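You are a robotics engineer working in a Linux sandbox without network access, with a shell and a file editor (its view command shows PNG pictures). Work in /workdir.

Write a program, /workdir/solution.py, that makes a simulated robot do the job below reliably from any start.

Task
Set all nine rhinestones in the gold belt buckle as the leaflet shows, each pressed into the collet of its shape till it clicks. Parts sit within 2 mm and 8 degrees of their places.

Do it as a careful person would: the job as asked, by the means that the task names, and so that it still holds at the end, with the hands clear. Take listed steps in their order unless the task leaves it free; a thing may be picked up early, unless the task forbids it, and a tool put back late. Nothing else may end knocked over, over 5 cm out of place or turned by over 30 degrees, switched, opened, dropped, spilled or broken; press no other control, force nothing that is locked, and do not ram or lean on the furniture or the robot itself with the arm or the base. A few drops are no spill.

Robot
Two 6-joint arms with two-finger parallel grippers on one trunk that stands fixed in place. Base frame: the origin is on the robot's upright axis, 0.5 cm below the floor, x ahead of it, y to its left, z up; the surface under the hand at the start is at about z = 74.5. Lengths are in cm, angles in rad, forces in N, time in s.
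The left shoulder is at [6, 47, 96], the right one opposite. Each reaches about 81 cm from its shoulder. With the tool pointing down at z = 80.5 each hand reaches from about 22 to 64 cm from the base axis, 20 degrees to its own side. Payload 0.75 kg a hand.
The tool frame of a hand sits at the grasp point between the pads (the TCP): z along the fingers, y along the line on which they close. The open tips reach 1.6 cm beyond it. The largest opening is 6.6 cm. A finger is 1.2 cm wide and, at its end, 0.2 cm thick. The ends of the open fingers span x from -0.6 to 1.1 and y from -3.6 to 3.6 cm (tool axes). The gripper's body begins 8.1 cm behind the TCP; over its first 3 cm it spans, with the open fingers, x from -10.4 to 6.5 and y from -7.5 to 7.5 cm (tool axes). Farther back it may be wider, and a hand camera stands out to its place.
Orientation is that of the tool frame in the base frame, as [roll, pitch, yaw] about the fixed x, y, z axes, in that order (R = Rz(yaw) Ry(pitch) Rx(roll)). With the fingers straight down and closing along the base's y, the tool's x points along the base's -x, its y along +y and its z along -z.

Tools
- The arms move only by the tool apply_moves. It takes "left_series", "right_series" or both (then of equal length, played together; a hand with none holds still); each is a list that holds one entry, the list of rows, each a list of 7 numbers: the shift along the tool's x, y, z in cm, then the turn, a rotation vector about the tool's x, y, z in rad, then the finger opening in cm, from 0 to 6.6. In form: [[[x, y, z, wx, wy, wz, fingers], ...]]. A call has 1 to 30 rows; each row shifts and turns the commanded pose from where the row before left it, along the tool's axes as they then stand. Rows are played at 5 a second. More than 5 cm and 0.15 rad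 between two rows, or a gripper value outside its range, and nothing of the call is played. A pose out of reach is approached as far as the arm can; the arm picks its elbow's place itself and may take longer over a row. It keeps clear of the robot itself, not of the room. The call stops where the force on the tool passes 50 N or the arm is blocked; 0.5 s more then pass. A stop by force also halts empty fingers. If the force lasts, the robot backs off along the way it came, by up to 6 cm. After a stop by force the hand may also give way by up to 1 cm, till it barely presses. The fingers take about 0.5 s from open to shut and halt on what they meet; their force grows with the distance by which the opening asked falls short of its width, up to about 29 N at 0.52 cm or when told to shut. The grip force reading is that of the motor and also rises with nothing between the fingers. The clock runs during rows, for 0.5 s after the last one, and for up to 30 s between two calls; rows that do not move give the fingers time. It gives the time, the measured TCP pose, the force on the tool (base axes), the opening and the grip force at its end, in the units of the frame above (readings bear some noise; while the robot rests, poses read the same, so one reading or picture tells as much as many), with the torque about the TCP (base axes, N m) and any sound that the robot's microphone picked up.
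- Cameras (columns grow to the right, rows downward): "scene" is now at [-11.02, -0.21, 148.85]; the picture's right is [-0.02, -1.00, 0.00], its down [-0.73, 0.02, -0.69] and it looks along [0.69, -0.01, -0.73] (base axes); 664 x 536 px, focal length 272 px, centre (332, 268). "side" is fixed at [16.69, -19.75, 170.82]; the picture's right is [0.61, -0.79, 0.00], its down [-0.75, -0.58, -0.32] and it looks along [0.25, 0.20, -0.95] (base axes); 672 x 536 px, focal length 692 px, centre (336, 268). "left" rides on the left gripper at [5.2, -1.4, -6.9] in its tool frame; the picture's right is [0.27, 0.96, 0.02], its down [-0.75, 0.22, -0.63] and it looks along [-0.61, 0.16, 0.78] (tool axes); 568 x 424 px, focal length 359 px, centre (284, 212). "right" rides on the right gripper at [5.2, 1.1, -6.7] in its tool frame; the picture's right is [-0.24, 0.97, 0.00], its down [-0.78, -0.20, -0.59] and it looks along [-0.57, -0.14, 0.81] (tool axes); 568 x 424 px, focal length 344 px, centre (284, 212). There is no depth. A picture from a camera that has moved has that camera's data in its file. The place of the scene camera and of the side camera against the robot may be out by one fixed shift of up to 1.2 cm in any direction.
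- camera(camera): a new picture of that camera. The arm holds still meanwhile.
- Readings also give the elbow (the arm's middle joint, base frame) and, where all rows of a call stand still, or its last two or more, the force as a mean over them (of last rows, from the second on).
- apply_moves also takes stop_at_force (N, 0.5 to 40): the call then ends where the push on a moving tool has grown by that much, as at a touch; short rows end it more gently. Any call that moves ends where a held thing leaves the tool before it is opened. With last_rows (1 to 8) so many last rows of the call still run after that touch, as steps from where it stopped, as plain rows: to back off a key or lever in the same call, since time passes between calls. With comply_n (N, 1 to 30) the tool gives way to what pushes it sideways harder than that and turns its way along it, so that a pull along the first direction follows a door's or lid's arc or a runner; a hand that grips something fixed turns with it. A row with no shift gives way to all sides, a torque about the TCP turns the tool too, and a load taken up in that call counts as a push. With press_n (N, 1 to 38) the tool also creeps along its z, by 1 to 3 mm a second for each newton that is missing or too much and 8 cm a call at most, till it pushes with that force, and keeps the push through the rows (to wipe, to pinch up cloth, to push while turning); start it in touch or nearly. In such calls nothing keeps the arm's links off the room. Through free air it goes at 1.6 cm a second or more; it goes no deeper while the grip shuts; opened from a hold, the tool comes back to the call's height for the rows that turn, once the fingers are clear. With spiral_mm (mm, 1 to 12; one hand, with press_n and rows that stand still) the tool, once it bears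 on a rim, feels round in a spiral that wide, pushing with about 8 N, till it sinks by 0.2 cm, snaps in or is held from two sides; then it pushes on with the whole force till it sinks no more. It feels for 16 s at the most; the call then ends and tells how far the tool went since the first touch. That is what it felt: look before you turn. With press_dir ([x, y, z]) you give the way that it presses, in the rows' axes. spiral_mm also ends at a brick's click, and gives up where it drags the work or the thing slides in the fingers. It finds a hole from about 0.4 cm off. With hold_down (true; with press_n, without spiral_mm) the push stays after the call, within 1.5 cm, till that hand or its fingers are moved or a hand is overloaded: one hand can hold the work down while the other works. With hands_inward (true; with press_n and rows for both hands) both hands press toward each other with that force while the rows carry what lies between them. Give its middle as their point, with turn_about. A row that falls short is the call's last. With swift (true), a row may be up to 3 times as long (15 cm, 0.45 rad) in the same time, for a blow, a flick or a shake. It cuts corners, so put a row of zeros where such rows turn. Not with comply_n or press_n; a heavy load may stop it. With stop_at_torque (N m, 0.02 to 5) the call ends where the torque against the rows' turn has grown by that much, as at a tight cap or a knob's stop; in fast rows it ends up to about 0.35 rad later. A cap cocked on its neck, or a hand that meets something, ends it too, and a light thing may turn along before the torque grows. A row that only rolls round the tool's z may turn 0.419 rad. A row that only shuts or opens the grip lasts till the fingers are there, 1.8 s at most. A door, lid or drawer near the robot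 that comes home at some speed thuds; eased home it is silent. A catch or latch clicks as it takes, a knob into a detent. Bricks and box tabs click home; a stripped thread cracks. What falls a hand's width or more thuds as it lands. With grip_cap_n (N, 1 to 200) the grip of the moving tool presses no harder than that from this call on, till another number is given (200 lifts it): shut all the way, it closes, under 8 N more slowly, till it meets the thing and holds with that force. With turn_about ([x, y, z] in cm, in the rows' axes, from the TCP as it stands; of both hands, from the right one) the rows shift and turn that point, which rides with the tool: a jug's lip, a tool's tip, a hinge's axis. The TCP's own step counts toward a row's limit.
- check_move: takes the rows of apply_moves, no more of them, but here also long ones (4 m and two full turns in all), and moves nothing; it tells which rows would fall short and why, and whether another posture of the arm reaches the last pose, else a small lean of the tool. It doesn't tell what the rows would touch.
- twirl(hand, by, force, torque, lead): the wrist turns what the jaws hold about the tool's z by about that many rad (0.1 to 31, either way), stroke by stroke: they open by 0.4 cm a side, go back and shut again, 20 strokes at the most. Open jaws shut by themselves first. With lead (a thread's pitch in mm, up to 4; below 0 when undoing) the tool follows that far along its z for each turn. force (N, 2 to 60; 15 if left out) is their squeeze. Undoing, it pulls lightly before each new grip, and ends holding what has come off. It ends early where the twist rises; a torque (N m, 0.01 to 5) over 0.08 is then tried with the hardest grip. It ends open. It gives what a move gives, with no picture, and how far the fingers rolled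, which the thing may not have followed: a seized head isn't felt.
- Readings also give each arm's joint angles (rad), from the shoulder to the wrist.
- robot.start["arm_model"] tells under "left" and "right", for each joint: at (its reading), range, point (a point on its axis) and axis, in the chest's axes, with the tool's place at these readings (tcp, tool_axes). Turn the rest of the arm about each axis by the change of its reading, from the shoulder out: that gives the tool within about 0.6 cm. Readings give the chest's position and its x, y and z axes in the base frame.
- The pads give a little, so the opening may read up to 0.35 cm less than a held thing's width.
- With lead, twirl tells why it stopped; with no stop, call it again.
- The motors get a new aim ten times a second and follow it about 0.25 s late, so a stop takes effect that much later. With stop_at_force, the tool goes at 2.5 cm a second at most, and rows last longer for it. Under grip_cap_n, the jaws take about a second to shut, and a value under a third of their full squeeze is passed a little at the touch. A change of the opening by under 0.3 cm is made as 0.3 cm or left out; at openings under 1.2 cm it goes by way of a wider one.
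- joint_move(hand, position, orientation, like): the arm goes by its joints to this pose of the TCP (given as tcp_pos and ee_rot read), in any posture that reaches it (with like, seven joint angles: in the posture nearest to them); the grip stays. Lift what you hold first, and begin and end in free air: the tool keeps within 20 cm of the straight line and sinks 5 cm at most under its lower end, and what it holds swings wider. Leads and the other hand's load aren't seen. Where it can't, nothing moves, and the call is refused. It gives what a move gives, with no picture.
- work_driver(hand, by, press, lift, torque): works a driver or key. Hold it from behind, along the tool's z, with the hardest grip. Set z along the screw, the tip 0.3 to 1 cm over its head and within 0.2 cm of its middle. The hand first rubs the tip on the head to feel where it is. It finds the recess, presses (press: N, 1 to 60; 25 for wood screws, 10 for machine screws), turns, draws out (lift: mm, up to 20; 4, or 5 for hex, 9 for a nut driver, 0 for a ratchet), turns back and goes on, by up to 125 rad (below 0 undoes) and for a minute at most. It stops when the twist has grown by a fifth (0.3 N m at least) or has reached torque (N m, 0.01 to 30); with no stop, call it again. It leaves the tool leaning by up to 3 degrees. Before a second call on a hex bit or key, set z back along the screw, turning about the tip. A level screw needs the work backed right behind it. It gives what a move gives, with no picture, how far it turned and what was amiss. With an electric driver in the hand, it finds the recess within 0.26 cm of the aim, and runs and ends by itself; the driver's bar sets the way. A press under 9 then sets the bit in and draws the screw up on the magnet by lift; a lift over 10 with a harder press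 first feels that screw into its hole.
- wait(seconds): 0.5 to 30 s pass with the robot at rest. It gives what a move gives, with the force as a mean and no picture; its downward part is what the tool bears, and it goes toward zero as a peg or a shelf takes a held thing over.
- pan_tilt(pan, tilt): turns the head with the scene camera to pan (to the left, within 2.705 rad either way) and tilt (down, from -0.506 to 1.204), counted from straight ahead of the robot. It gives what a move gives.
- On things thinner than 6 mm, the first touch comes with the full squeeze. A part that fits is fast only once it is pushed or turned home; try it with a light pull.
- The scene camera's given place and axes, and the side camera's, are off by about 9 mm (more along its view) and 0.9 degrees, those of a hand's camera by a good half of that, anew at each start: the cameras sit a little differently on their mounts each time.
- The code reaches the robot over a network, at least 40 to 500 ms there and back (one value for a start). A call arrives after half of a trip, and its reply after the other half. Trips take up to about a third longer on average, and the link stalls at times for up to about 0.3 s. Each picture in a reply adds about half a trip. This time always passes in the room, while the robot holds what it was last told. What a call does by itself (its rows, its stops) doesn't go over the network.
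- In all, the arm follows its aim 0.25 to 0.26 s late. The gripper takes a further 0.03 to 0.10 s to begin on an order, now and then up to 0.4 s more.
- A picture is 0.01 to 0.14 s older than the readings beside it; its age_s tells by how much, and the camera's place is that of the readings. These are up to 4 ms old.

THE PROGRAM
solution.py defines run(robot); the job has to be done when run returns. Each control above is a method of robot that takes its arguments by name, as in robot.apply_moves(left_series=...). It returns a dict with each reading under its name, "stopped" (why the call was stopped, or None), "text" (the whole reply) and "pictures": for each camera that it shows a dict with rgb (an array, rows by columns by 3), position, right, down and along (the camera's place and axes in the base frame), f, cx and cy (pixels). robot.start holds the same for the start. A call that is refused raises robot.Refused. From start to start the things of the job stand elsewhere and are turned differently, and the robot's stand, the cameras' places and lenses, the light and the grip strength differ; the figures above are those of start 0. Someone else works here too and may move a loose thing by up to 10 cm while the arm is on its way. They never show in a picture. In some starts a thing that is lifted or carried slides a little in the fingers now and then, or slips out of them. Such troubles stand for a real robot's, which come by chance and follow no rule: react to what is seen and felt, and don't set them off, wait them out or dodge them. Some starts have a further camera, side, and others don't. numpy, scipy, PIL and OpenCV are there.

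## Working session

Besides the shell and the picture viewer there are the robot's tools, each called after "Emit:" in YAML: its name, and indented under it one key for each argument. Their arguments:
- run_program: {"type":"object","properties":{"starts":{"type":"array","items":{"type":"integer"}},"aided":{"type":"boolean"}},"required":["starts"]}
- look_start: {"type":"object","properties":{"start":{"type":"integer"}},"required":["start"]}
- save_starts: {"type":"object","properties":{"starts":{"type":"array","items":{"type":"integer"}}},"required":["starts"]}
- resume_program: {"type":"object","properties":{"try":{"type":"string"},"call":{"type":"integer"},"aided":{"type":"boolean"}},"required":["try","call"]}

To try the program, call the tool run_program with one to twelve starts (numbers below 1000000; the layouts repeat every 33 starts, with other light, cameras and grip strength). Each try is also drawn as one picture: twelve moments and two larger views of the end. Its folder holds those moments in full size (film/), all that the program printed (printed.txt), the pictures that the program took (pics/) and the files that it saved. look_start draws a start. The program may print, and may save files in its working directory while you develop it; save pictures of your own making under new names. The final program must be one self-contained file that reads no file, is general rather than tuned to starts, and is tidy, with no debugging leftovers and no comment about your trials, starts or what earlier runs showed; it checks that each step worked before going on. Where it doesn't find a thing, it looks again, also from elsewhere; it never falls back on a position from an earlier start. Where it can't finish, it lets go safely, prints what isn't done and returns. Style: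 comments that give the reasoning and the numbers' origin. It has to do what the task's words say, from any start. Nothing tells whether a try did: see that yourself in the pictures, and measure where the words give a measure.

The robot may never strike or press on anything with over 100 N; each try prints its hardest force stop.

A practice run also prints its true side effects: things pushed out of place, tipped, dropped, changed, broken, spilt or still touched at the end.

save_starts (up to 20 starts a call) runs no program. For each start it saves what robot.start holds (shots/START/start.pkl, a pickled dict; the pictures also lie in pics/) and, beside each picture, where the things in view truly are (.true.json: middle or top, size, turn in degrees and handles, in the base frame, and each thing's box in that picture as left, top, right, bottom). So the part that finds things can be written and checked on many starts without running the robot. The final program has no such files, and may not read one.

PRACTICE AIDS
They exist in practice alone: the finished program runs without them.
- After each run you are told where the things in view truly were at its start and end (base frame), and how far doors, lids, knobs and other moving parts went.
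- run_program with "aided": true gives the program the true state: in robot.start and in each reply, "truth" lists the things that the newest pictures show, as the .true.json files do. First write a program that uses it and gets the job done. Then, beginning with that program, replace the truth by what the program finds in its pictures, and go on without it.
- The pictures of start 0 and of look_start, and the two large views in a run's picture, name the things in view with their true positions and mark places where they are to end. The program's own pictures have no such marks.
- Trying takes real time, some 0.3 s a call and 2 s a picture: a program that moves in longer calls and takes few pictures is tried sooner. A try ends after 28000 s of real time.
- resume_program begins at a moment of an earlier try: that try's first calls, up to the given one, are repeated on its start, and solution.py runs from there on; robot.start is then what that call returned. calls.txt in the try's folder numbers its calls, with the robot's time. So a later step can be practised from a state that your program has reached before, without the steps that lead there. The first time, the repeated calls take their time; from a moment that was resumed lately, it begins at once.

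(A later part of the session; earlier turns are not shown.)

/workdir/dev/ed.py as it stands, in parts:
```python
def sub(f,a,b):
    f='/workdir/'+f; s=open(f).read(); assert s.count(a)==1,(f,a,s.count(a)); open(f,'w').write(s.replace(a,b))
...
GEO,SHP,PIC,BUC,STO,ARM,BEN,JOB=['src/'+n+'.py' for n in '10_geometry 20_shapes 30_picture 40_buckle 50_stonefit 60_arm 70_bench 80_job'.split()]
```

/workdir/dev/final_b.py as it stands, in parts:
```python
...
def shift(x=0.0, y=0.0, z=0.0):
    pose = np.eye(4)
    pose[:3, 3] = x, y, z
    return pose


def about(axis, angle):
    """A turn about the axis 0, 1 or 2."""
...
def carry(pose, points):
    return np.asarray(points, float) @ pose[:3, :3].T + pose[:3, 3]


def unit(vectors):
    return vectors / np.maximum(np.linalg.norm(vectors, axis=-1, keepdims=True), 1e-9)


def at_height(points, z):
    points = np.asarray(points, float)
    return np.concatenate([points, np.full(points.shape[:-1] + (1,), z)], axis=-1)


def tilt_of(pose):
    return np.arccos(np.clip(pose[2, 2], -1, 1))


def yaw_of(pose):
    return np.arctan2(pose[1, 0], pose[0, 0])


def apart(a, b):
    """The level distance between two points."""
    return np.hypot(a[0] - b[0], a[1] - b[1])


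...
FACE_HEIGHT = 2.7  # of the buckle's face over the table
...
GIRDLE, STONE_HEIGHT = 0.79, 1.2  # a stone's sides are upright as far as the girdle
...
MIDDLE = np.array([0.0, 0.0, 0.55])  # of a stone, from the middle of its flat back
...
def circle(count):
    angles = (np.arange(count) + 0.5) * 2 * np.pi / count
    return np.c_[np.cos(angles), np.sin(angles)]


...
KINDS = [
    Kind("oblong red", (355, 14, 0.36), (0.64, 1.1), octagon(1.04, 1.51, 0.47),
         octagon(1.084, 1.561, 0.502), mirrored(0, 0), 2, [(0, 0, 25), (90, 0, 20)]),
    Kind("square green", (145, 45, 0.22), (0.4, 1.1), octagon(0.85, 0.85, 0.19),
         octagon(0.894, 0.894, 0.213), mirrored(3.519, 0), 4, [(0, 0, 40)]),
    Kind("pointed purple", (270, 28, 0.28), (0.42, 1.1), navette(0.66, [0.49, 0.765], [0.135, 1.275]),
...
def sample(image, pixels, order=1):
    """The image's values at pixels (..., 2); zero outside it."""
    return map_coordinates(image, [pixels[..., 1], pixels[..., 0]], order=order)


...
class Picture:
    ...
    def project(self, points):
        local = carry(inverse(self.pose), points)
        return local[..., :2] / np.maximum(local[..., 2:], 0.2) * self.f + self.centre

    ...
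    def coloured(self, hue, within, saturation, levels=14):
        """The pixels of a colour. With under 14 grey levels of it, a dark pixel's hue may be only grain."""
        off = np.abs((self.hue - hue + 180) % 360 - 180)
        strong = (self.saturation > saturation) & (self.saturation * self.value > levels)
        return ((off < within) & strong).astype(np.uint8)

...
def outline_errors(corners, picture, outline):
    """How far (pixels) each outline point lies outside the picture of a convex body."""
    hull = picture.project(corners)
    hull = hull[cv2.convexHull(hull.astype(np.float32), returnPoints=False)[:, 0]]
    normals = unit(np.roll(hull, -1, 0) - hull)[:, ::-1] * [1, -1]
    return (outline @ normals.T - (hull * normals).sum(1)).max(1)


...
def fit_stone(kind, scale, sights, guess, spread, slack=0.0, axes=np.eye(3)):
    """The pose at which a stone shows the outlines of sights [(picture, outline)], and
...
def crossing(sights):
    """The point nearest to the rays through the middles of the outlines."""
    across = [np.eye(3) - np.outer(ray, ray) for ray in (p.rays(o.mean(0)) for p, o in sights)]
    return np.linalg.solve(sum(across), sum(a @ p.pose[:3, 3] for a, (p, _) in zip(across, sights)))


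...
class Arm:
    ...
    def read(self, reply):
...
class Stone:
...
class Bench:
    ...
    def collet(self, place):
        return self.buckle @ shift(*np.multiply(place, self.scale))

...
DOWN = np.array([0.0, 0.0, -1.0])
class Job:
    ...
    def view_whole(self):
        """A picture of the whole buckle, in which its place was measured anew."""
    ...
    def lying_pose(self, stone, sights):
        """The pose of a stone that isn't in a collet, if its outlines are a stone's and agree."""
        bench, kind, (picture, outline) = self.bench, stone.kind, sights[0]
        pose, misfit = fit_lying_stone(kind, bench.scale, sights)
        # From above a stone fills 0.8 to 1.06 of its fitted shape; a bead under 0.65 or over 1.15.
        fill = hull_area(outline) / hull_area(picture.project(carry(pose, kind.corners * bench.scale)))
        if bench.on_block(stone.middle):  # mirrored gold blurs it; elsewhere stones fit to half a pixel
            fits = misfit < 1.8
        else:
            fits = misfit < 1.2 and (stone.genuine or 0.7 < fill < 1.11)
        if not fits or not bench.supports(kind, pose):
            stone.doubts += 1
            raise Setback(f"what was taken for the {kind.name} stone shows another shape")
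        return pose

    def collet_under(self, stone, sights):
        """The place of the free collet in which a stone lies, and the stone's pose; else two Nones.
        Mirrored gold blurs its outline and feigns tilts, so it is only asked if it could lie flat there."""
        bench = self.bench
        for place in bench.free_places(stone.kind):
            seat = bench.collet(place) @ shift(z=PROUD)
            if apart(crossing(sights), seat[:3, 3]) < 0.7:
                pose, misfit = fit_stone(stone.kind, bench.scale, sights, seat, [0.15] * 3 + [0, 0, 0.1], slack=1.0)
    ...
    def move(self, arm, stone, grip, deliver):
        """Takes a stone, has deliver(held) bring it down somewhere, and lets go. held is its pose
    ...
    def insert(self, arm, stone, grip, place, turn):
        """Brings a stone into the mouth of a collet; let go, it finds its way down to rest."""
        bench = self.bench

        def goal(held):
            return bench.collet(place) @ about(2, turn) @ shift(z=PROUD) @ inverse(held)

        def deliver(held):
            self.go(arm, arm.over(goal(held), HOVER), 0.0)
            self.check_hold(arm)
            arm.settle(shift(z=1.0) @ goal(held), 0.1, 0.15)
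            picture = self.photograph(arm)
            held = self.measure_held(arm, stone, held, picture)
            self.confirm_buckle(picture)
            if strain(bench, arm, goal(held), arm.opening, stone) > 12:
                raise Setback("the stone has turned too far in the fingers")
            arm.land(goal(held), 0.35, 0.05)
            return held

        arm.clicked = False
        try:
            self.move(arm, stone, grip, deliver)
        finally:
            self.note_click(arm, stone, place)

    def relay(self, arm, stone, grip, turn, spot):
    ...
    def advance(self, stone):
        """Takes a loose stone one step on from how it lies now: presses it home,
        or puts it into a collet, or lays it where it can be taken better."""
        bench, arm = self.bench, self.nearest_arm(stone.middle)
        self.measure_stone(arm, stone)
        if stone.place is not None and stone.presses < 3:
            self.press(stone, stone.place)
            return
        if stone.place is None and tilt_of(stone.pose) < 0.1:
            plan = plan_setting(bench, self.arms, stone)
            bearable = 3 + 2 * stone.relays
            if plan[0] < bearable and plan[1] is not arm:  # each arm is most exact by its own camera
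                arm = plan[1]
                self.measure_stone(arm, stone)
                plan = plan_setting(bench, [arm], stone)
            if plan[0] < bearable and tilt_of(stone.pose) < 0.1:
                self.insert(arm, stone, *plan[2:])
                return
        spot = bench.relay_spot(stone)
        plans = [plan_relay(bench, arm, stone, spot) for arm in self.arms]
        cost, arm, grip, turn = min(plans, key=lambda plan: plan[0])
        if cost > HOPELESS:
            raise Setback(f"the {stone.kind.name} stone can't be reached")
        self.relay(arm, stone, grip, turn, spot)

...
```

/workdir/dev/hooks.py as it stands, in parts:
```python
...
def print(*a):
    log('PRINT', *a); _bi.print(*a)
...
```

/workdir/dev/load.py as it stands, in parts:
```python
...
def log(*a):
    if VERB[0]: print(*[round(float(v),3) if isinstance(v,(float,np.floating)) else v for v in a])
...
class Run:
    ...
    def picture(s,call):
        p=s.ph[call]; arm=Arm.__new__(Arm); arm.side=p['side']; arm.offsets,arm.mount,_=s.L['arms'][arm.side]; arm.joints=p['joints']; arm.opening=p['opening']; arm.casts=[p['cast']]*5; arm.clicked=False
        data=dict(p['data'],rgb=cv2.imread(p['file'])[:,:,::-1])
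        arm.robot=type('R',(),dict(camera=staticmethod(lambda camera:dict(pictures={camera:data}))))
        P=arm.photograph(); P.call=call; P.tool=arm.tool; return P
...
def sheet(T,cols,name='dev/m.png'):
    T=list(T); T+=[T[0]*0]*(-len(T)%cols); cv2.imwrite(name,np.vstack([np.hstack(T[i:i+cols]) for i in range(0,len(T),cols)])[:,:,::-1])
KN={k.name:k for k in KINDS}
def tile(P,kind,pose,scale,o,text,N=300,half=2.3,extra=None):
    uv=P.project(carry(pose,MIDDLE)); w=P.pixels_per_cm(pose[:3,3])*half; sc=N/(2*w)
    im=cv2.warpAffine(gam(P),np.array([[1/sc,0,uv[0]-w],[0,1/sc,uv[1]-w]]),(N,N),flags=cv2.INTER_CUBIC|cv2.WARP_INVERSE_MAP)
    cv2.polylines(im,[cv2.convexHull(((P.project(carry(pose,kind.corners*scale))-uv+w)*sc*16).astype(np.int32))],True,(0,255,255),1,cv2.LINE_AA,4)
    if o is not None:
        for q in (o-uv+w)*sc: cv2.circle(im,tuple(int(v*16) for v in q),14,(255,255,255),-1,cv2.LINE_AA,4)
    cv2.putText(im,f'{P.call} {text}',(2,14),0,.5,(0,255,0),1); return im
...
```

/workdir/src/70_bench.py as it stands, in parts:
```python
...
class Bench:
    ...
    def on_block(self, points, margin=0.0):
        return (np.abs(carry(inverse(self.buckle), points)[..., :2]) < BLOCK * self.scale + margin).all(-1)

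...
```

View /workdir/dev/m.png

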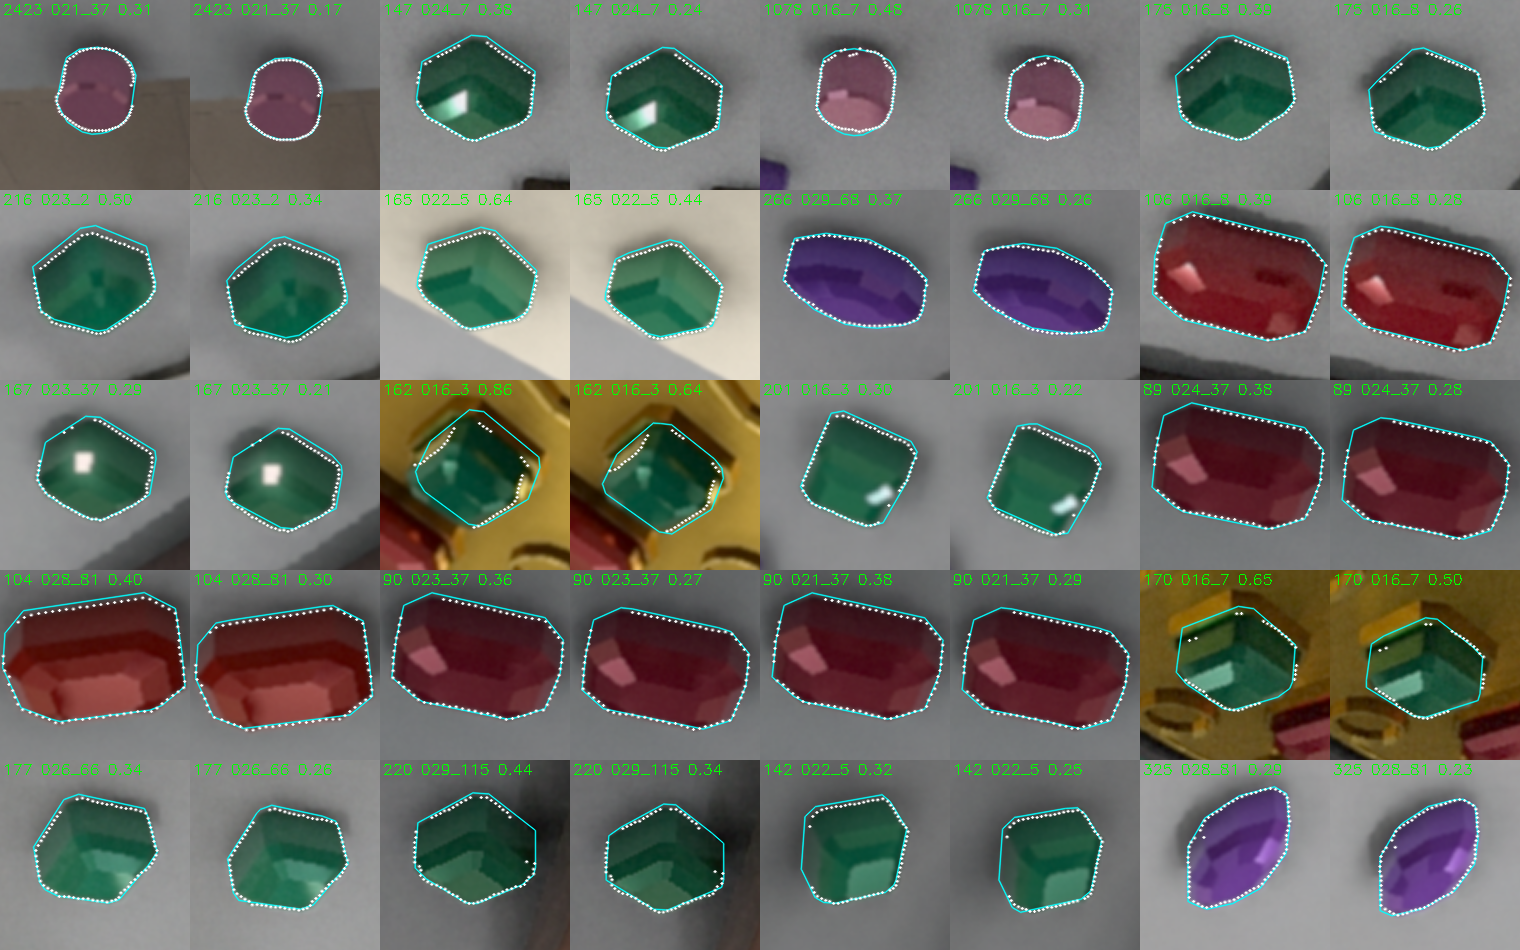

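```bash
cd /workdir && cat > dev/t40.py <<'E'
exec(open('dev/load.py').read())
from multiprocessing import Pool
def facets(P,kind,pose,scale):
    foot=kind.foot; nxt=np.roll(foot,-1,0)
    grey=np.log(P.rgb.max(2)+5)
    out=[]
    for s,z in((0.5,1.2),(0.8,1.02)):
        for a,b in zip(foot,nxt):
            ends=P.project(carry(pose,scale*at_height(s*np.array([a,b]),z)))
            n=max(1,int(np.linalg.norm(ends[1]-ends[0])/2))
            pts=np.linspace(*ends,n+2)[1:-1]; nor=unit(ends[1]-ends[0])[::-1]*[1,-1]
            offs=np.arange(-2.5,2.6,.5)
            line=pts[:,None]+offs[:,None]*nor
            inside=outline_errors(carry(pose,kind.corners*scale),P,pts)<-4.5
            if not inside.any(): continue
            prof=sample(grey,line[inside]).mean(0)
            d=np.abs(prof[4:]-prof[:-4]).max()
            out+=[d]*int(inside.sum())
    return np.array(out)
def one(d):
    out=[]
    try: R=Run(d[5:])
    except Exception: return out
    for f in R.fits:
        if not(isinstance(f,dict) and f.get('tag') in('measure',) and 'pose' in f): continue
        k=KN[f['kind']]; pose=f['pose']; tl=np.degrees(tilt_of(pose))
        if 10<tl<160 or f['misfit']>1.2: continue
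        S=[]
        for c,o in f['sights']:
            P=R.picture(c); P.pose=R.ph[c]['pose']; S.append((P,o))
        if tl>150:
            pose=shift(*crossing(S))@about(2,yaw_of(pose))@shift(*-MIDDLE); pose,_=fit_stone(k,f['scale'],S,pose,[.5,.5,.5,0,0,.3],slack=1.)
        e=[facets(P,k,pose,f['scale']) for P,_ in S]
        c=[np.median(np.concatenate(e)),np.median(e[0]),np.median(e[1])]
        out.append((d[5:],f['kind'],S[0][0].call,round(tl),f['truth'] and f['truth']['tilt'],round(float(f['misfit']),2),c,[tile(P,k,pose,f['scale'],None,f"{d[5:8]}_{d[14:]} {v:.3f}",N=190,half=1.8) for (P,_),v in zip(S,c[1:])]))
    return out
D=[d for d in sorted(glob.glob('runs/0[12][0-9]_*')) if os.path.exists(d+'/log.pkl') and d>='runs/016']
with Pool(2) as p: A=sum(p.map(one,D),[])
A.sort(key=lambda a:a[6][0]); print(len(A))
for i,a in enumerate(A):
    if i<20 or a[3]>150 or (a[4] or 0)>150: print(i,a[:6],np.round(a[6],3))
for k in KINDS: print(k.name,np.percentile([a[6][0] for a in A if a[1]==k.name],[1,5,25,50,75]))
sheet(sum([a[7] for a in A[:20]],[]),8)
E
time python3 dev/t40.py; grep -n "def plan_relay" -A45 src/70_bench.py
```

```text
1085
0 ('021_start37', 'round pink', 2421, 177, 180, 0.13) [0.02  0.023 0.016]
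1 ('016_start7', 'round pink', 1075, 0, 180, 0.31) [0.033 0.032 0.104]
2 ('016_start16', 'square green', 227, 0, 0, 0.44) [0.043 0.228 0.026]
3 ('016_start8', 'round pink', 623, 0, 0, 0.42) [0.045 0.031 0.15 ]
4 ('023_start5', 'oblong red', 87, 0, 0, 0.23) [0.046 0.044 0.074]
5 ('016_start8', 'round pink', 538, 0, 0, 0.41) [0.046 0.03  0.139]
6 ('020_start5', 'round pink', 398, 0, 0, 0.17) [0.047 0.046 0.062]
7 ('016_start7', 'square green', 357, 0, 180, 0.42) [0.047 0.059 0.03 ]
8 ('021_start37', 'pointed purple', 764, 0, 0, 0.24) [0.048 0.048 0.032]
9 ('017_start1', 'oblong red', 359, 0, 0, 0.17) [0.049 0.131 0.043]
10 ('017_start2', 'pointed purple', 725, 0, 0, 0.32) [0.05  0.05  0.065]
11 ('016_start8', 'round pink', 466, 170, 0, 0.48) [0.051 0.036 0.09 ]
12 ('017_start5', 'pointed purple', 184, 0, 0, 0.24) [0.051 0.038 0.194]
13 ('021_start46', 'square green', 137, 0, 0, 0.18) [0.051 0.034 0.308]
14 ('017_start12', 'pointed purple', 348, 0, 0, 0.17) [0.052 0.047 0.184]
15 ('021_start17', 'round pink', 442, 0, 0, 0.2) [0.052 0.046 0.086]
16 ('018_start3', 'square green', 134, 0, 0, 0.32) [0.053 0.043 0.079]
17 ('021_start73', 'square green', 190, 0, 0, 0.22) [0.053 0.053 0.144]
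18 ('016_start16', 'round pink', 452, 0, 0, 0.64) [0.053 0.044 0.054]
19 ('022_start12', 'round pink', 426, 0, 0, 0.18) [0.053 0.037 0.053]
106 ('016_start8', 'round pink', 736, 171, 0, 0.45) [0.074 0.057 0.135]
153 ('029_start68', 'pointed purple', 238, 177, None, 0.15) [0.081 0.073 0.153]
177 ('016_start3', 'round pink', 698, 178, 0, 0.54) [0.084 0.093 0.056]
oblong red [0.049 0.058 0.09  0.122 0.152]
square green [0.051 0.057 0.098 0.127 0.158]
pointed purple [0.053 0.069 0.094 0.119 0.152]
round pink [0.047 0.065 0.092 0.123 0.157]
276:def plan_relay(bench, arm, stone, spot):
277-    """The cheapest way to fetch a stone to spot with any grip at all, and to lay it down there
278-    as nearly on its back as can be: (cost, arm, grip, the tool's turn for laying it down)."""
279-    kind = stone.kind
280-    turns, laying = [], []
281-    for heading, lean, roll in itertools.product(HEADINGS, np.arange(-0.75, 0.8, 0.125), (-0.25, 0, 0.25)):
282-        turns.append(pointing(heading, lean, roll))
283-        tool = shift(*spot + [0, 0, 0.2]) @ turns[-1] @ shift(*-low_corner(turns[-1]))
284-        laying.append(strain(bench, arm, tool, 3.5, stone) + lean ** 2 + 10 * roll ** 2)
285-    upward, laying = np.array(turns)[:, 2, :3], np.array(laying)
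286-    sides = [(about(2, angle + turn)[:3, 0], *rest) for angle, *rest in kind.faces for turn in kind.turns]
287-    sides.append((np.array([0.0, 0.0, 1.0]), 0.5, 0.5))  # top and back
288-
289-    def rated(x):
290-        _, lean, roll, along, raised, spare = x
291-        grip = Grip(bench, kind, stone.pose, *x)
292-        held = grip.tool[:3, :3].T @ stone.pose[:3, :3]
293-        # Let go, a stone falls on its back from 35 degrees of tilt, and on its face from 105.
294-        costs = laying + np.interp(np.degrees(np.arccos(np.clip(upward @ held[:, 2], -1, 1))),
295-                                   [0, 22, 40, 95, 115], [0, 0.7, 12, 13, 25])
296-        skew = min(cost + 3 * (np.arccos(min(abs(held[1] @ normal), 1)) / askew) ** 2 for normal, cost, askew in sides)
297-        hold = lean ** 2 + 10 * roll ** 2 + 10 * along ** 2 + 6 * (raised - 0.1) ** 2 + 6 * (spare - 0.9) ** 2
298-        # The top 0.4 cm of a stone slope: a finger that reaches no deeper shoots it away.
299-        shallow = 50 * max(0.0, 0.6 - grip.depth) ** 2
300-        return grip.cost(bench, arm, stone) + skew + hold + shallow + costs.min(), arm, grip, turns[costs.argmin()]
301-
302-    def total(x):
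303-        return rated(x)[0]
304-
305-    grid = itertools.product(HEADINGS, np.arange(-0.8, 0.9, 0.16), np.arange(-0.6, 0.7, 0.3), [0], [0.15], [0.8])
306-    bounds = [(-1, 7), (-0.95, 0.95), (-0.75, 0.75), (-0.5, 0.5), (0.05, 0.6), (0.45, 0.9)]
307-    steps = np.r_[np.zeros((1, 6)), 0.08 * np.eye(6)]
308-    found = [minimize(total, x, method="Nelder-Mead", bounds=bounds,
309-                      options={"initial_simplex": x + steps, "maxfev": 400}).x for x in sorted(grid, key=total)[:4]]
310-    log("relay", arm.side, [(round(total(x), 1), x.round(2)) for x in found])  #DEV
311-    return rated(min(found, key=total))
312-
313-
314-def plan_pressing(bench, arms, stone):
315-    """The cheapest (cost, arm, tool's turn) to press on a stone's top with the shut fingers. They
316-    lean, so that it is known which corner bears, and the shoulder keeps 0.1 rad to wind up."""
317-    top, plans = stone.middle + [0, 0, STONE_HEIGHT] - MIDDLE, []
318-    for arm, heading, lean in itertools.product(arms, HEADINGS, np.arange(0.25, 0.8, 0.08)):
319-        turn = pointing(heading, lean)
320-        tool = shift(*top) @ turn @ shift(*-low_corner(turn, 0.1))
321-        cost = strain(bench, arm, tool, 0.0, stone) + stone.staleness(tool) + 3 * lean ** 2
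real	0m32.459s
user	1m1.048s
sys	0m1.402s
```

View /workdir/dev/m.png

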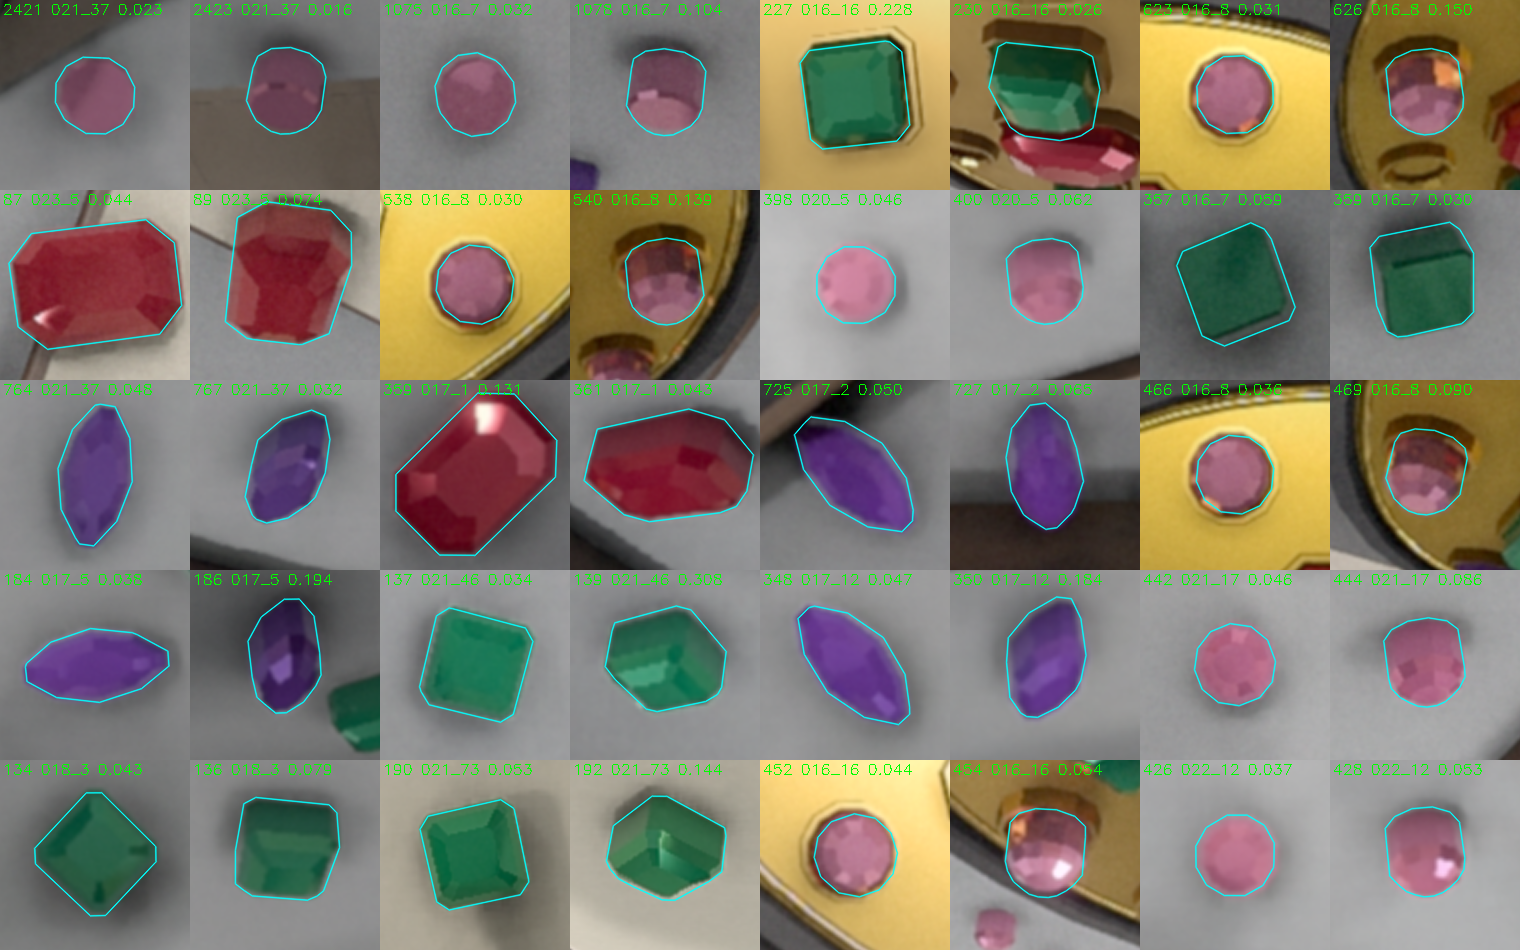

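```bash
cd /workdir && sed -n 1,135p src/70_bench.py; cat > dev/t41.py <<'E'
exec(open('dev/load.py').read())
A=[]
for d in sorted(glob.glob('runs/0[12][0-9]_*')):
    if not(os.path.exists(d+'/log.pkl') and d>='runs/016'): continue
    try: R=Run(d[5:])
    except Exception: continue
    for f in R.fits:
        if not(isinstance(f,dict) and f.get('tag')=='measure' and 'pose' in f): continue
        k=KN[f['kind']]; pose=f['pose']; tl=np.degrees(tilt_of(pose))
        if 10<tl<160 or f['misfit']>1.2: continue
        if tl>150:
            S=[]
            for c,o in f['sights']:
                P=R.picture(c); P.pose=R.ph[c]['pose']; S.append((P,o))
            pose=shift(*crossing(S))@about(2,yaw_of(pose))@shift(*-MIDDLE); pose,_=fit_stone(k,f['scale'],S,pose,[.5,.5,.5,0,0,.3],slack=1.)
        h=pose[2,3]-(R.buckle[2,3]-FACE_HEIGHT*R.scale)
        if h>2: continue
        A.append((d[5:],f['kind'],f['sights'][0][0],round(tl),f['truth'] and f['truth']['tilt'],round(float(apart(pose[:3,3],R.buckle[:3,3]))),round(float(h),2)))
h=np.array([a[6] for a in A]); r=np.array([a[5] for a in A])
for lo,hi in((0,14),(14,22),(22,60)):
    m=(r>=lo)&(r<hi); print(lo,hi,dict(zip(np.arange(-.5,1.7,.1).round(1).tolist(),np.histogram(h[m],np.arange(-.55,1.7,.1))[0].tolist())))
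print([a for a in A if a[3]>150 or (a[4] or 0)>150])
for a in A:
    if .17<a[6]<.85 and a[0]>'020': print(a)
E
python3 dev/t41.py
```

```text
# ---------------------------------------------------------------------------
# What is known of the bench, and ways and views that keep clear of it
# ---------------------------------------------------------------------------

HEADINGS = np.radians(np.arange(0, 360, 15))


class Stone:
    def __init__(self, kind, middle):
        self.kind, self.pose = kind, shift(*middle - MIDDLE)
        self.genuine = False  # it has shown a stone's shape, not just its colour
        self.bead = False  # it has shown a hole, so it is to be left alone
        self.measured = False  # else only its place is known, roughly
        self.place = None  # of the collet in which it lies
        self.stuck = False  # pulled at, it brought the buckle along
        self.doubts = 0  # grows when it can't be taken or doesn't look like a stone
        self.relays = 0  # how often it was laid down to be taken anew
        self.presses = 0  # how often it was pressed in vain where it lies
        self.tried = []  # the tool poses from which it was viewed, gripped or pressed there
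        self.barred = []  # the fingers' closing directions with which one met something there

    @property
    def middle(self):
        return carry(self.pose, MIDDLE)

    def staleness(self, tool):
        """A cost on poses within about 2 cm and 0.4 rad of tried ones, so that tries differ."""
        return sum(2 * np.exp(-(((tool - tried) / [0.6, 0.6, 0.6, 2]) ** 2).sum()) for tried in self.tried)

    def hindrance(self, tool):
        """A cost on closing within about 35 degrees of a barred direction, as at a board's edge."""
        return sum(5 * (tool[:3, 1] @ direction) ** 6 for direction in self.barred)


class Bench:
    def __init__(self, buckle, leaflet):
        self.buckle, self.scale = buckle, 1.0
        self.leaflet = shift(*-buckle[:3, 3]) @ leaflet  # from the buckle: the scene camera's error drops out
        self.lost = False  # the buckle didn't show at its place
        self.loose = []
        self.filled = {}  # place: the stone that clicked in there
        self.boards = []  # boxes for those beside the stone last measured

    @property
    def centre(self):
        return self.buckle[:3, 3]

    @property
    def table(self):
        return self.centre[2] - FACE_HEIGHT * self.scale

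    @property
    def page(self):
        """The pose of the leaflet's face, at the middle of its foot."""
        return shift(*self.centre) @ self.leaflet @ about(0, LEAFLET_SLOPE)

    def behind_page(self, eye, point):
        eye, point = carry(inverse(self.page), [eye, point])
        return point[2] < -0.2 and abs(eye[0] + (point[0] - eye[0]) * eye[2] / (eye[2] - point[2])) < 23

    def collet(self, place):
        return self.buckle @ shift(*np.multiply(place, self.scale))

    def move_buckle(self, pose):
        """Takes a newly measured pose for the buckle's, if there is one and it is level and as high
        as before (a picture tells that to 0.02 rad and 0.07 cm). Tells whether it did."""
        if pose is None or tilt_of(pose) > 0.04 or abs(pose[2, 3] - self.centre[2]) > 0.12:
            return False
        leaflet = shift(*self.centre) @ self.leaflet
        self.buckle, self.lost = shift(*pose[:2, 3], self.centre[2]) @ about(2, yaw_of(pose)), False
        self.leaflet = shift(*-self.centre) @ leaflet
        for place, stone in self.filled.items():
            stone.pose = self.collet(place)
        return True

    def free_places(self, kind):
        return [place for place in kind.places if place not in self.filled]

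    def on_block(self, points, margin=0.0):
        return (np.abs(carry(inverse(self.buckle), points)[..., :2]) < BLOCK * self.scale + margin).all(-1)

    def place_of(self, picture, pixel):
        """Roughly where the middle of a stone is that shows at pixel: between table and board, or on the
        block if that is in the way. One on the table just behind the block shows past its top as well."""
        point = picture.on_level(pixel, self.table + 0.9)
        return picture.on_level(pixel, self.centre[2] + MIDDLE[2]) if self.on_block(point) else point

    def supports(self, kind, pose):
        """Whether a stone at pose could rest on what is there, be it on another stone. Two views tell its
        height to 0.4 cm; a worse one means that they didn't show the same thing."""
        height = carry(pose, kind.corners * self.scale)[:, 2].min() - self.table
        ground = FACE_HEIGHT * self.scale if self.on_block(carry(pose, MIDDLE), 1.0) else BOARD
        return -0.6 < height < ground + STONE_HEIGHT + 0.4

    def note_boards(self, picture, stone):
        """Finds the boards within 3 cm of a stone in a picture from above: they are of wood, and
        the table is grey. Each becomes a box that faces the stone from the board's nearest point."""
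        step, frame = 0.05, shift(*stone.middle[:2], self.table + BOARD / 2)
        picture.hide(carry(stone.pose, stone.kind.corners * self.scale))
        for pixels in [pixels for kind in KINDS for pixels in blobs(picture, kind, stone.middle[2])]:
            picture.hide_patch(pixels)
        wood = picture.plan(picture.coloured(26, 37, 0.12, levels=6) & ~picture.hidden, frame, (3, 3), step) > 0.5
        wood &= ~self.on_block(carry(frame, at_height(np.indices(wood.shape).T * step - 3, 0)), 0.3)
        wood = cv2.morphologyEx(wood.astype(np.uint8), cv2.MORPH_OPEN, disc(1))
        self.boards = []
        for contour in cv2.findContours(wood, cv2.RETR_EXTERNAL, cv2.CHAIN_APPROX_NONE)[0]:
            patch = cv2.fillConvexPoly(np.zeros_like(wood), cv2.convexHull(contour), 1)
            points = np.argwhere(patch)[:, ::-1] * step - 3
            # The nearest point lies in the direction in which the whole patch is farthest off.
            distances = (points @ circle(120).T).min(0)
            if np.ptp(points, axis=0).max() > 1.2 and distances.max() > 0.3:
                facing = about(2, np.arctan2(*circle(120)[distances.argmax(), ::-1]))
                self.boards.append((frame @ facing @ shift(distances.max() + 2, 0, BOARD / 2), (2, 3)))

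    def gap(self, points, but=None):
        """The least distance of points from the things on the table; below zero inside one.
        Each thing is a box, given by its top face's pose and half sides."""
        boxes = [(self.buckle, BLOCK * self.scale),
                 (self.buckle @ shift(z=WALL / 2), CUTS.max((0, 1))[:2] * self.scale),
                 (self.page @ shift(0, 15, 1), (23, 16)), *self.boards,
                 (shift(z=85), (20, 100)),  # the robot's own stand
                 (shift(*self.centre + [0, -82, 18]), (40, 30))]  # the bead stems of the work next door
        low, high = points.min(0) - 4, points.max(0) + 4
        for stone in [*self.loose, *self.filled.values()]:
            middle = stone.middle
            if stone is not but and (low < middle).all() and (middle < high).all():
                half = stone.kind.foot.max(0) * self.scale
                boxes.append((shift(*middle + [0, 0, STONE_HEIGHT] - MIDDLE) @ about(2, yaw_of(stone.pose)),
                              half if stone.measured and tilt_of(stone.pose) < 0.3 else half.max()))
        local = np.concatenate([(points - top[:3, 3]) @ top[:3, :3] for top, _ in boxes])
        halves = np.repeat([half * np.ones(2) for _, half in boxes], len(points), axis=0)
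        x, y, z = *(np.abs(local[:, :2]) - halves).T, local[:, 2]
        outside = np.sqrt(np.maximum(x, 0) ** 2 + np.maximum(y, 0) ** 2 + np.maximum(z, 0) ** 2)
        return (outside + np.minimum(np.maximum(np.maximum(x, y), z), 0)).min()

0 14 {-0.5: 0, -0.4: 0, -0.3: 0, -0.2: 0, -0.1: 9, -0.0: 163, 0.1: 192, 0.2: 23, 0.3: 3, 0.4: 0, 0.5: 0, 0.6: 0, 0.7: 0, 0.8: 0, 0.9: 0, 1.0: 0, 1.1: 0, 1.2: 0, 1.3: 1, 1.4: 0, 1.5: 1, 1.6: 0}
14 22 {-0.5: 0, -0.4: 0, -0.3: 0, -0.2: 0, -0.1: 14, -0.0: 156, 0.1: 170, 0.2: 31, 0.3: 1, 0.4: 1, 0.5: 0, 0.6: 0, 0.7: 0, 0.8: 0, 0.9: 18, 1.0: 31, 1.1: 21, 1.2: 8, 1.3: 1, 1.4: 0, 1.5: 0, 1.6: 0}
22 60 {-0.5: 0, -0.4: 0, -0.3: 0, -0.2: 0, -0.1: 11, -0.0: 41, 0.1: 69, 0.2: 13, 0.3: 3, 0.4: 0, 0.5: 1, 0.6: 0, 0.7: 0, 0.8: 0, 0.9: 3, 1.0: 14, 1.1: 16, 1.2: 0, 1.3: 1, 1.4: 4, 1.5: 1, 1.6: 2}
[('016_start7', 'square green', 357, 0, 180, 13, 0.28), ('016_start7', 'round pink', 1075, 0, 180, 12, 0.31), ('021_start37', 'round pink', 2421, 177, 180, 24, 0.47), ('029_start68', 'pointed purple', 238, 177, None, 10, 0.1)]
('020_start1', 'square green', 188, 0, 0, 33, 0.25)
('020_start1', 'pointed purple', 285, 0, 0, 27, 0.18)
('020_start11', 'oblong red', 87, 0, 0, 15, 0.19)
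('020_start11', 'pointed purple', 250, 0, 0, 19, 0.18)
('020_start17', 'pointed purple', 254, 0, 0, 17, 0.24)
('020_start41', 'square green', 245, 0, 0, 21, 0.24)
('020_start41', 'pointed purple', 449, 0, 0, 19, 0.27)
('021_start17', 'pointed purple', 235, 0, 0, 17, 0.2)
('021_start17', 'round pink', 345, 0, 0, 11, 0.19)
('021_start37', 'pointed purple', 684, 0, 0, 15, 0.44)
('021_start37', 'round pink', 2421, 177, 180, 24, 0.47)
('021_start43', 'round pink', 463, 0, 0, 19, 0.24)
('022_start1', 'square green', 259, 0, 0, 33, 0.26)
('022_start1', 'round pink', 652, 0, 0, 30, 0.21)
('026_start66', 'round pink', 322, 0, None, 9, 0.18)
('027_start77', 'round pink', 115, 0, None, 16, 0.18)
('029_start68', 'round pink', 464, 0, None, 20, 0.18)
```

```bash
cd /workdir && cat dev/ed.py && python3 - <<'E'
exec(open('dev/ed.py').read())
sub(BEN,"""        self.presses = 0  # how""","""        self.insertions = 0  # how often it was put into a collet, less how often it was then taken as face down
        self.presses = 0  # how""")
sub(JOB,"""shows another shape")
        return pose
""","""shows another shape")
        # Face down, a stone shows nearly the same outlines, but seems to float about 0.3 cm over the
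        # table; on its back, it seldom seems to by 0.2. Each insertion without a click lowers the bar.
        floating = pose[2, 3] - bench.table
        if stone.insertions and tilt_of(pose) < 0.1 and 0.28 - 0.1 * stone.insertions < floating < 0.7:
            stone.insertions -= 1
            log("FACE DOWN", floating)  #DEV
            return pose @ shift(z=STONE_HEIGHT * bench.scale - floating) @ about(0, np.pi)
        return pose
""")
sub(JOB,"""            self.move(arm, stone, grip, deliver)
        finally:
""","""            self.move(arm, stone, grip, deliver)
            stone.insertions += 1
        finally:
""")
sub(JOB,"""        if stone.place is None and tilt_of(stone.pose) < 0.1:
""","""        # One that has twice failed to go in is laid on the table, where it shows best which way up it is.
        suspect = stone.insertions > 1 and bench.on_block(stone.middle)
        if stone.place is None and tilt_of(stone.pose) < 0.1 and not suspect:
""")
E
sed -n 205,222p runs/030_start24/calls.txt | cut -c1-160; ls runs/030_start24/pics | grep png | sed -n 40,75p | tr '\n' ' '; cat build.sh; grep -n "def relay_spot" -A14 src/70_bench.py
```

```text
def sub(f,a,b):
    f='/workdir/'+f; s=open(f).read(); assert s.count(a)==1,(f,a,s.count(a)); open(f,'w').write(s.replace(a,b))
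def between(f,a,b,new):
    f='/workdir/'+f; s=open(f).read(); assert s.count(a)==1,(f,a,s.count(a)); i=s.index(a); j=s.index(b,i); open(f,'w').write(s[:i]+new+s[j:])
GEO,SHP,PIC,BUC,STO,ARM,BEN,JOB=['src/'+n+'.py' for n in '10_geometry 20_shapes 30_picture 40_buckle 50_stonefit 60_arm 70_bench 80_job'.split()]
205 498.4 s camera
206 505.4 s apply_moves
207 507.3 s apply_moves
208 509.1 s apply_moves
209 509.2 s camera
210 511.7 s apply_moves
211 514.1 s apply_moves
212 516.5 s apply_moves
213 518.0 s apply_moves
214 519.2 s apply_moves
215 520.4 s apply_moves
216 521.6 s apply_moves
217 522.8 s apply_moves
218 523.9 s apply_moves
219 525.1 s apply_moves
220 526.3 s apply_moves
221 527.5 s apply_moves
222 528.6 s apply_moves
1031_right.png 1033_right.png 1037_right.png 104_left.png 1051_right.png 1053_right.png 1058_right.png 1065_right.png 106_left.png 1073_right.png 1076_right.png 1079_right.png 109_left.png 1100_right.png 1102_right.png 1105_right.png 111_left.png 1120_right.png 1122_right.png 1127_right.png 1134_right.png 113_left.png 1142_right.png 1144_right.png 1147_right.png 1164_right.png 120_left.png 138_right.png 140_right.png 145_right.png 151_right.png 160_right.png 162_right.png 166_right.png 180_right.png 182_right.png #!/bin/bash
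# build.sh [final|extra.py]
cd /workdir
if [ "$1" = final ]; then cat src/*.py | grep -v '#DEV$' > solution.py; else cat src/*.py dev/hooks.py $1 > solution.py; fi
python3 -c "compile(open('solution.py').read(),'solution.py','exec')" && wc -l solution.py
148:    def relay_spot(self, but):
149-        """The place in front of the block, between the boards, that is farthest from other stones."""
150-        others = [stone.middle for stone in self.loose if stone is not but]
151-        spots = carry(self.buckle, [(u, v, -FACE_HEIGHT * self.scale)
152-                                    for u in (0, -2, 2, -4, 4) for v in (-13, -11, -15)])
153-        return max(spots, key=lambda spot: min([5] + [apart(spot, other) for other in others]))
154-
155-
156-def route(bench, arm, goal, opening):
157-    """Joint angles to go through: up, across and down to the tool pose goal. It goes as low as
158-    is clear, so that a stone that slips hasn't far to fall, and back from the leaflet if need be."""
159-    ends = [arm.joints, arm.solve(goal)]
160-    if ends[1] is None:
161-        raise Setback("the place is out of reach")
162-
```

```bash
cd /workdir && python3 - <<'E'
import glob,os
for run,want in (('030_start24',(218,398)),('016_start7',()),('021_start37',())):
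    d='runs/'+run
    cams=[int(l.split()[0]) for l in open(d+'/calls.txt') if l.strip().endswith('camera')]
    pics=sorted(int(os.path.basename(f).split('_')[0]) for f in glob.glob(d+'/pics/*.png') if '/000_' not in f)
    print(run,len(cams),len(pics)); m=dict(zip(pics[::-1],cams[::-1])); print([(w,m[w]) for w in want])
E
sed -n 353,360p runs/016_start7/calls.txt; sed -n 1072,1079p runs/016_start7/calls.txt; grep -n CLICK runs/016_start7/log.txt runs/021_start37/log.txt; ls dev/*.py | tr '\n' ' '
```

```text
030_start24 233 233
[(218, 183), (398, 353)]
016_start7 273 273
[]
021_start37 543 543
[]
353 934.8 s apply_moves
354 941.4 s apply_moves
355 942.6 s joint_move
356 947.1 s apply_moves
357 947.5 s camera
358 952.0 s apply_moves
359 952.5 s camera
360 957.4 s apply_moves
1072 2696.6 s apply_moves
1073 2698.5 s apply_moves
1074 2703.6 s apply_moves
1075 2704.1 s camera
1076 2711.4 s apply_moves
1077 2712.6 s apply_moves
1078 2713.0 s camera
1079 2721.2 s apply_moves
runs/016_start7/log.txt:90:[126] CLICK oblong red (0, 0)
runs/016_start7/log.txt:136:[185] CLICK square green (-3.519, 0)
runs/021_start37/log.txt:96:[126] CLICK oblong red (0, 0)
runs/021_start37/log.txt:141:[171] CLICK square green (-3.519, 0)
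runs/021_start37/log.txt:184:[218] CLICK square green (3.519, 0)
runs/021_start37/log.txt:234:[269] CLICK pointed purple (-6.5625, 0)
dev/a1.py dev/a10.py dev/a11.py dev/a12.py dev/a2.py dev/a3.py dev/a4.py dev/a5.py dev/a6.py dev/a7.py dev/a7b.py dev/a8.py dev/a9.py dev/base.py dev/bm.py dev/e1.py dev/e2.py dev/e3.py dev/ed.py dev/feas.py dev/feas2.py dev/feas3.py dev/final_a.py dev/final_b.py dev/hooks.py dev/kin.py dev/load.py dev/mont.py dev/raw.py dev/raw2.py dev/state.py dev/survey.py dev/t1.py dev/t10.py dev/t11.py dev/t12.py dev/t13.py dev/t14.py dev/t15.py dev/t16.py dev/t17.py dev/t18.py dev/t19.py dev/t2.py dev/t20.py dev/t21.py dev/t22.py dev/t23.py dev/t24.py dev/t25.py dev/t26.py dev/t27.py dev/t28.py dev/t29.py dev/t3.py dev/t30.py dev/t31.py dev/t32.py dev/t33.py dev/t34.py dev/t35.py dev/t36.py dev/t37.py dev/t38.py dev/t39.py dev/t4.py dev/t40.py dev/t41.py dev/t5.py dev/t6.py dev/t7.py dev/t8.py dev/t9.py dev/x_astray.py dev/x_beads.py dev/x_grip.py dev/x_stress.py 
```

```bash
cd /workdir && cat > dev/x_resume.py <<'E'

# dev only: on a resumed try, collets that show a stone count as filled
_measure = Job.measure_arms
def _measure2(self):
    _measure(self)
    bench, picture = self.bench, self.view_whole()
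    for kind in KINDS:
        for place in kind.places:
            stone = Stone(kind, np.zeros(3)); stone.pose, stone.measured = bench.collet(place), True
            pixels = picture.project(stone.middle + at_height(0.3 * circle(20), 0.0))
            if sample(picture.coloured(*kind.colour), pixels, 0).sum() > 10:
                bench.filled[place] = stone; log('already', kind.name, place)
Job.measure_arms = _measure2
E
./build.sh dev/x_resume.py
```

```text
1859 solution.py
```

Emit:
resume_program:
  try: "030_start24"
  call: 183
  aided: true

```text
start 24: the program ran to its end; ended at 4569 s after 2168 calls; force stops 1, the hardest at 53 N; side effects: none; picture: runs/032_start24/film.png
truly, at the start (base frame, cm): oblong red rhinestone middle [43.2, 13.1, 75.0], turned -135.0 degrees; square green rhinestone middle [61.9, -3.1, 74.3], turned -18.0 degrees; square green rhinestone middle [40.8, -1.6, 74.3], turned 110.0 degrees; pointed purple rhinestone middle [33.0, -18.4, 74.3], turned 31.0 degrees; pointed purple rhinestone middle [38.2, 5.7, 74.3], turned 40.0 degrees; round pink rhinestone middle [39.4, -22.7, 74.3], turned -42.0 degrees; round pink rhinestone middle [30.9, -13.0, 74.3], turned -43.0 degrees; round pink rhinestone middle [34.4, -10.1, 74.3], turned 60.0 degrees; round pink rhinestone middle [52.5, -3.0, 74.3], turned 8.0 degrees; gold belt buckle middle [50.5, -15.1, 76.4], turned -103.0 degrees; stone board middle [44.2, -33.2, 74.2], turned -103.0 degrees; stone board middle [51.0, 6.6, 74.2], turned -104.0 degrees; red barrel bead middle [37.3, -47.7, 75.6], turned -84.0 degrees; gold spacer bead middle [32.5, -48.3, 75.1], turned -84.0 degrees; faceted pink bead middle [27.6, -48.8, 75.4], turned -84.0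 degrees
truly, at the end (base frame, cm): oblong red rhinestone middle [50.4, -15.2, 77.0], turned 77.0 degrees; square green rhinestone middle [49.6, -18.6, 77.0], turned 167.0 degrees; square green rhinestone middle [51.2, -11.7, 77.0], turned 77.0 degrees; pointed purple rhinestone middle [48.9, -21.6, 77.0], turned 77.0 degrees; pointed purple rhinestone middle [51.9, -8.8, 77.0], turned -103.0 degrees; round pink rhinestone middle [54.0, -13.9, 77.0], turned -43.0 degrees; round pink rhinestone middle [53.1, -17.8, 77.0], turned -134.0 degrees; round pink rhinestone middle [46.8, -16.4, 77.0], turned 77.0 degrees; round pink rhinestone middle [47.7, -12.5, 77.0], turned 104.0 degrees; faceted pink bead middle [27.6, -48.8, 75.4], turned -84.0 degrees; gold spacer bead middle [32.5, -48.3, 75.1], turned -84.0 degrees; red barrel bead middle [37.3, -47.7, 75.6], turned -84.0 degrees; round cream bead middle [28.1, -53.9, 75.3], turned -84.0 degrees; gold spacer bead middle [33.0, -53.4, 75.1], turned -84.0 degrees; bead board middle [32.7, -50.8, 74.2], turned -84.0 degrees; faceted blue bead middle [37.9, -52.8, 75.4], turned -84.0 degrees
Setback: there is no view of the place
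Setback: the oblong red stone didn't click
Setback: the oblong red stone didn't click
Setback: the oblong red stone didn't click
Setback: the oblong red stone sticks in its collet
Setback: what was taken for the oblong red stone is a bead
Setback: the oblong red stone didn't click
Setback: the oblong red stone didn't click
Setback: the oblong red stone didn't click
Setback: the oblong red stone sticks in its collet
Setback: the oblong red stone didn't click
Setback: the oblong red stone didn't click
Setback: the oblong red stone didn't click
Setback: the oblong red stone sticks in its collet
Setback: there is no view of the place
Setback: the oblong red stone didn't click
Setback: the oblong red stone didn't click
Setback: the oblong red stone didn't click
Setback: the oblong red stone sticks in its collet
Setback: the square green stone didn't click
Setback: the right arm stopped: stopped in row 3 (right hand): the force on the tool passed its limit at 53 N (the readings are from after the stop); the commanded pose is now the measured one
Setback: the square green stone didn't click
Setback: a finger met something beside the stone
Setback: a finger met something beside the stone
Setback: a finger met something beside the stone
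Setback: a finger met something beside the stone
Setback: a finger met something beside the stone
Setback: a finger met something beside the stone
Setback: the oblong red stone didn't click
Setback: the oblong red stone didn't click
Setback: there is no view of the place
Setback: there is no view of the place
Setback: the oblong red stone didn't click
Setback: the oblong red stone sticks in its collet
Setback: there is no view of the place
Setback: there is no view of the place
Setback: the oblong red stone didn't click
Setback: the oblong red stone didn't click
Setback: the oblong red stone didn't click
Setback: the oblong red stone sticks in its collet
Setback: the oblong red stone didn't click
Setback: the oblong red stone didn't click
Setback: the oblong red stone didn't click
Setback: the oblong red stone sticks in its collet
Setback: the oblong red stone didn't click
Setback: the oblong red stone didn't click
Setback: the oblong red stone didn't click
Setback: the oblong red stone sticks in its collet
Setback: there is no view of the place
Setback: there is no view of the place
Setback: there is no view of the place
Not done: 1 of the oblong red stones
```

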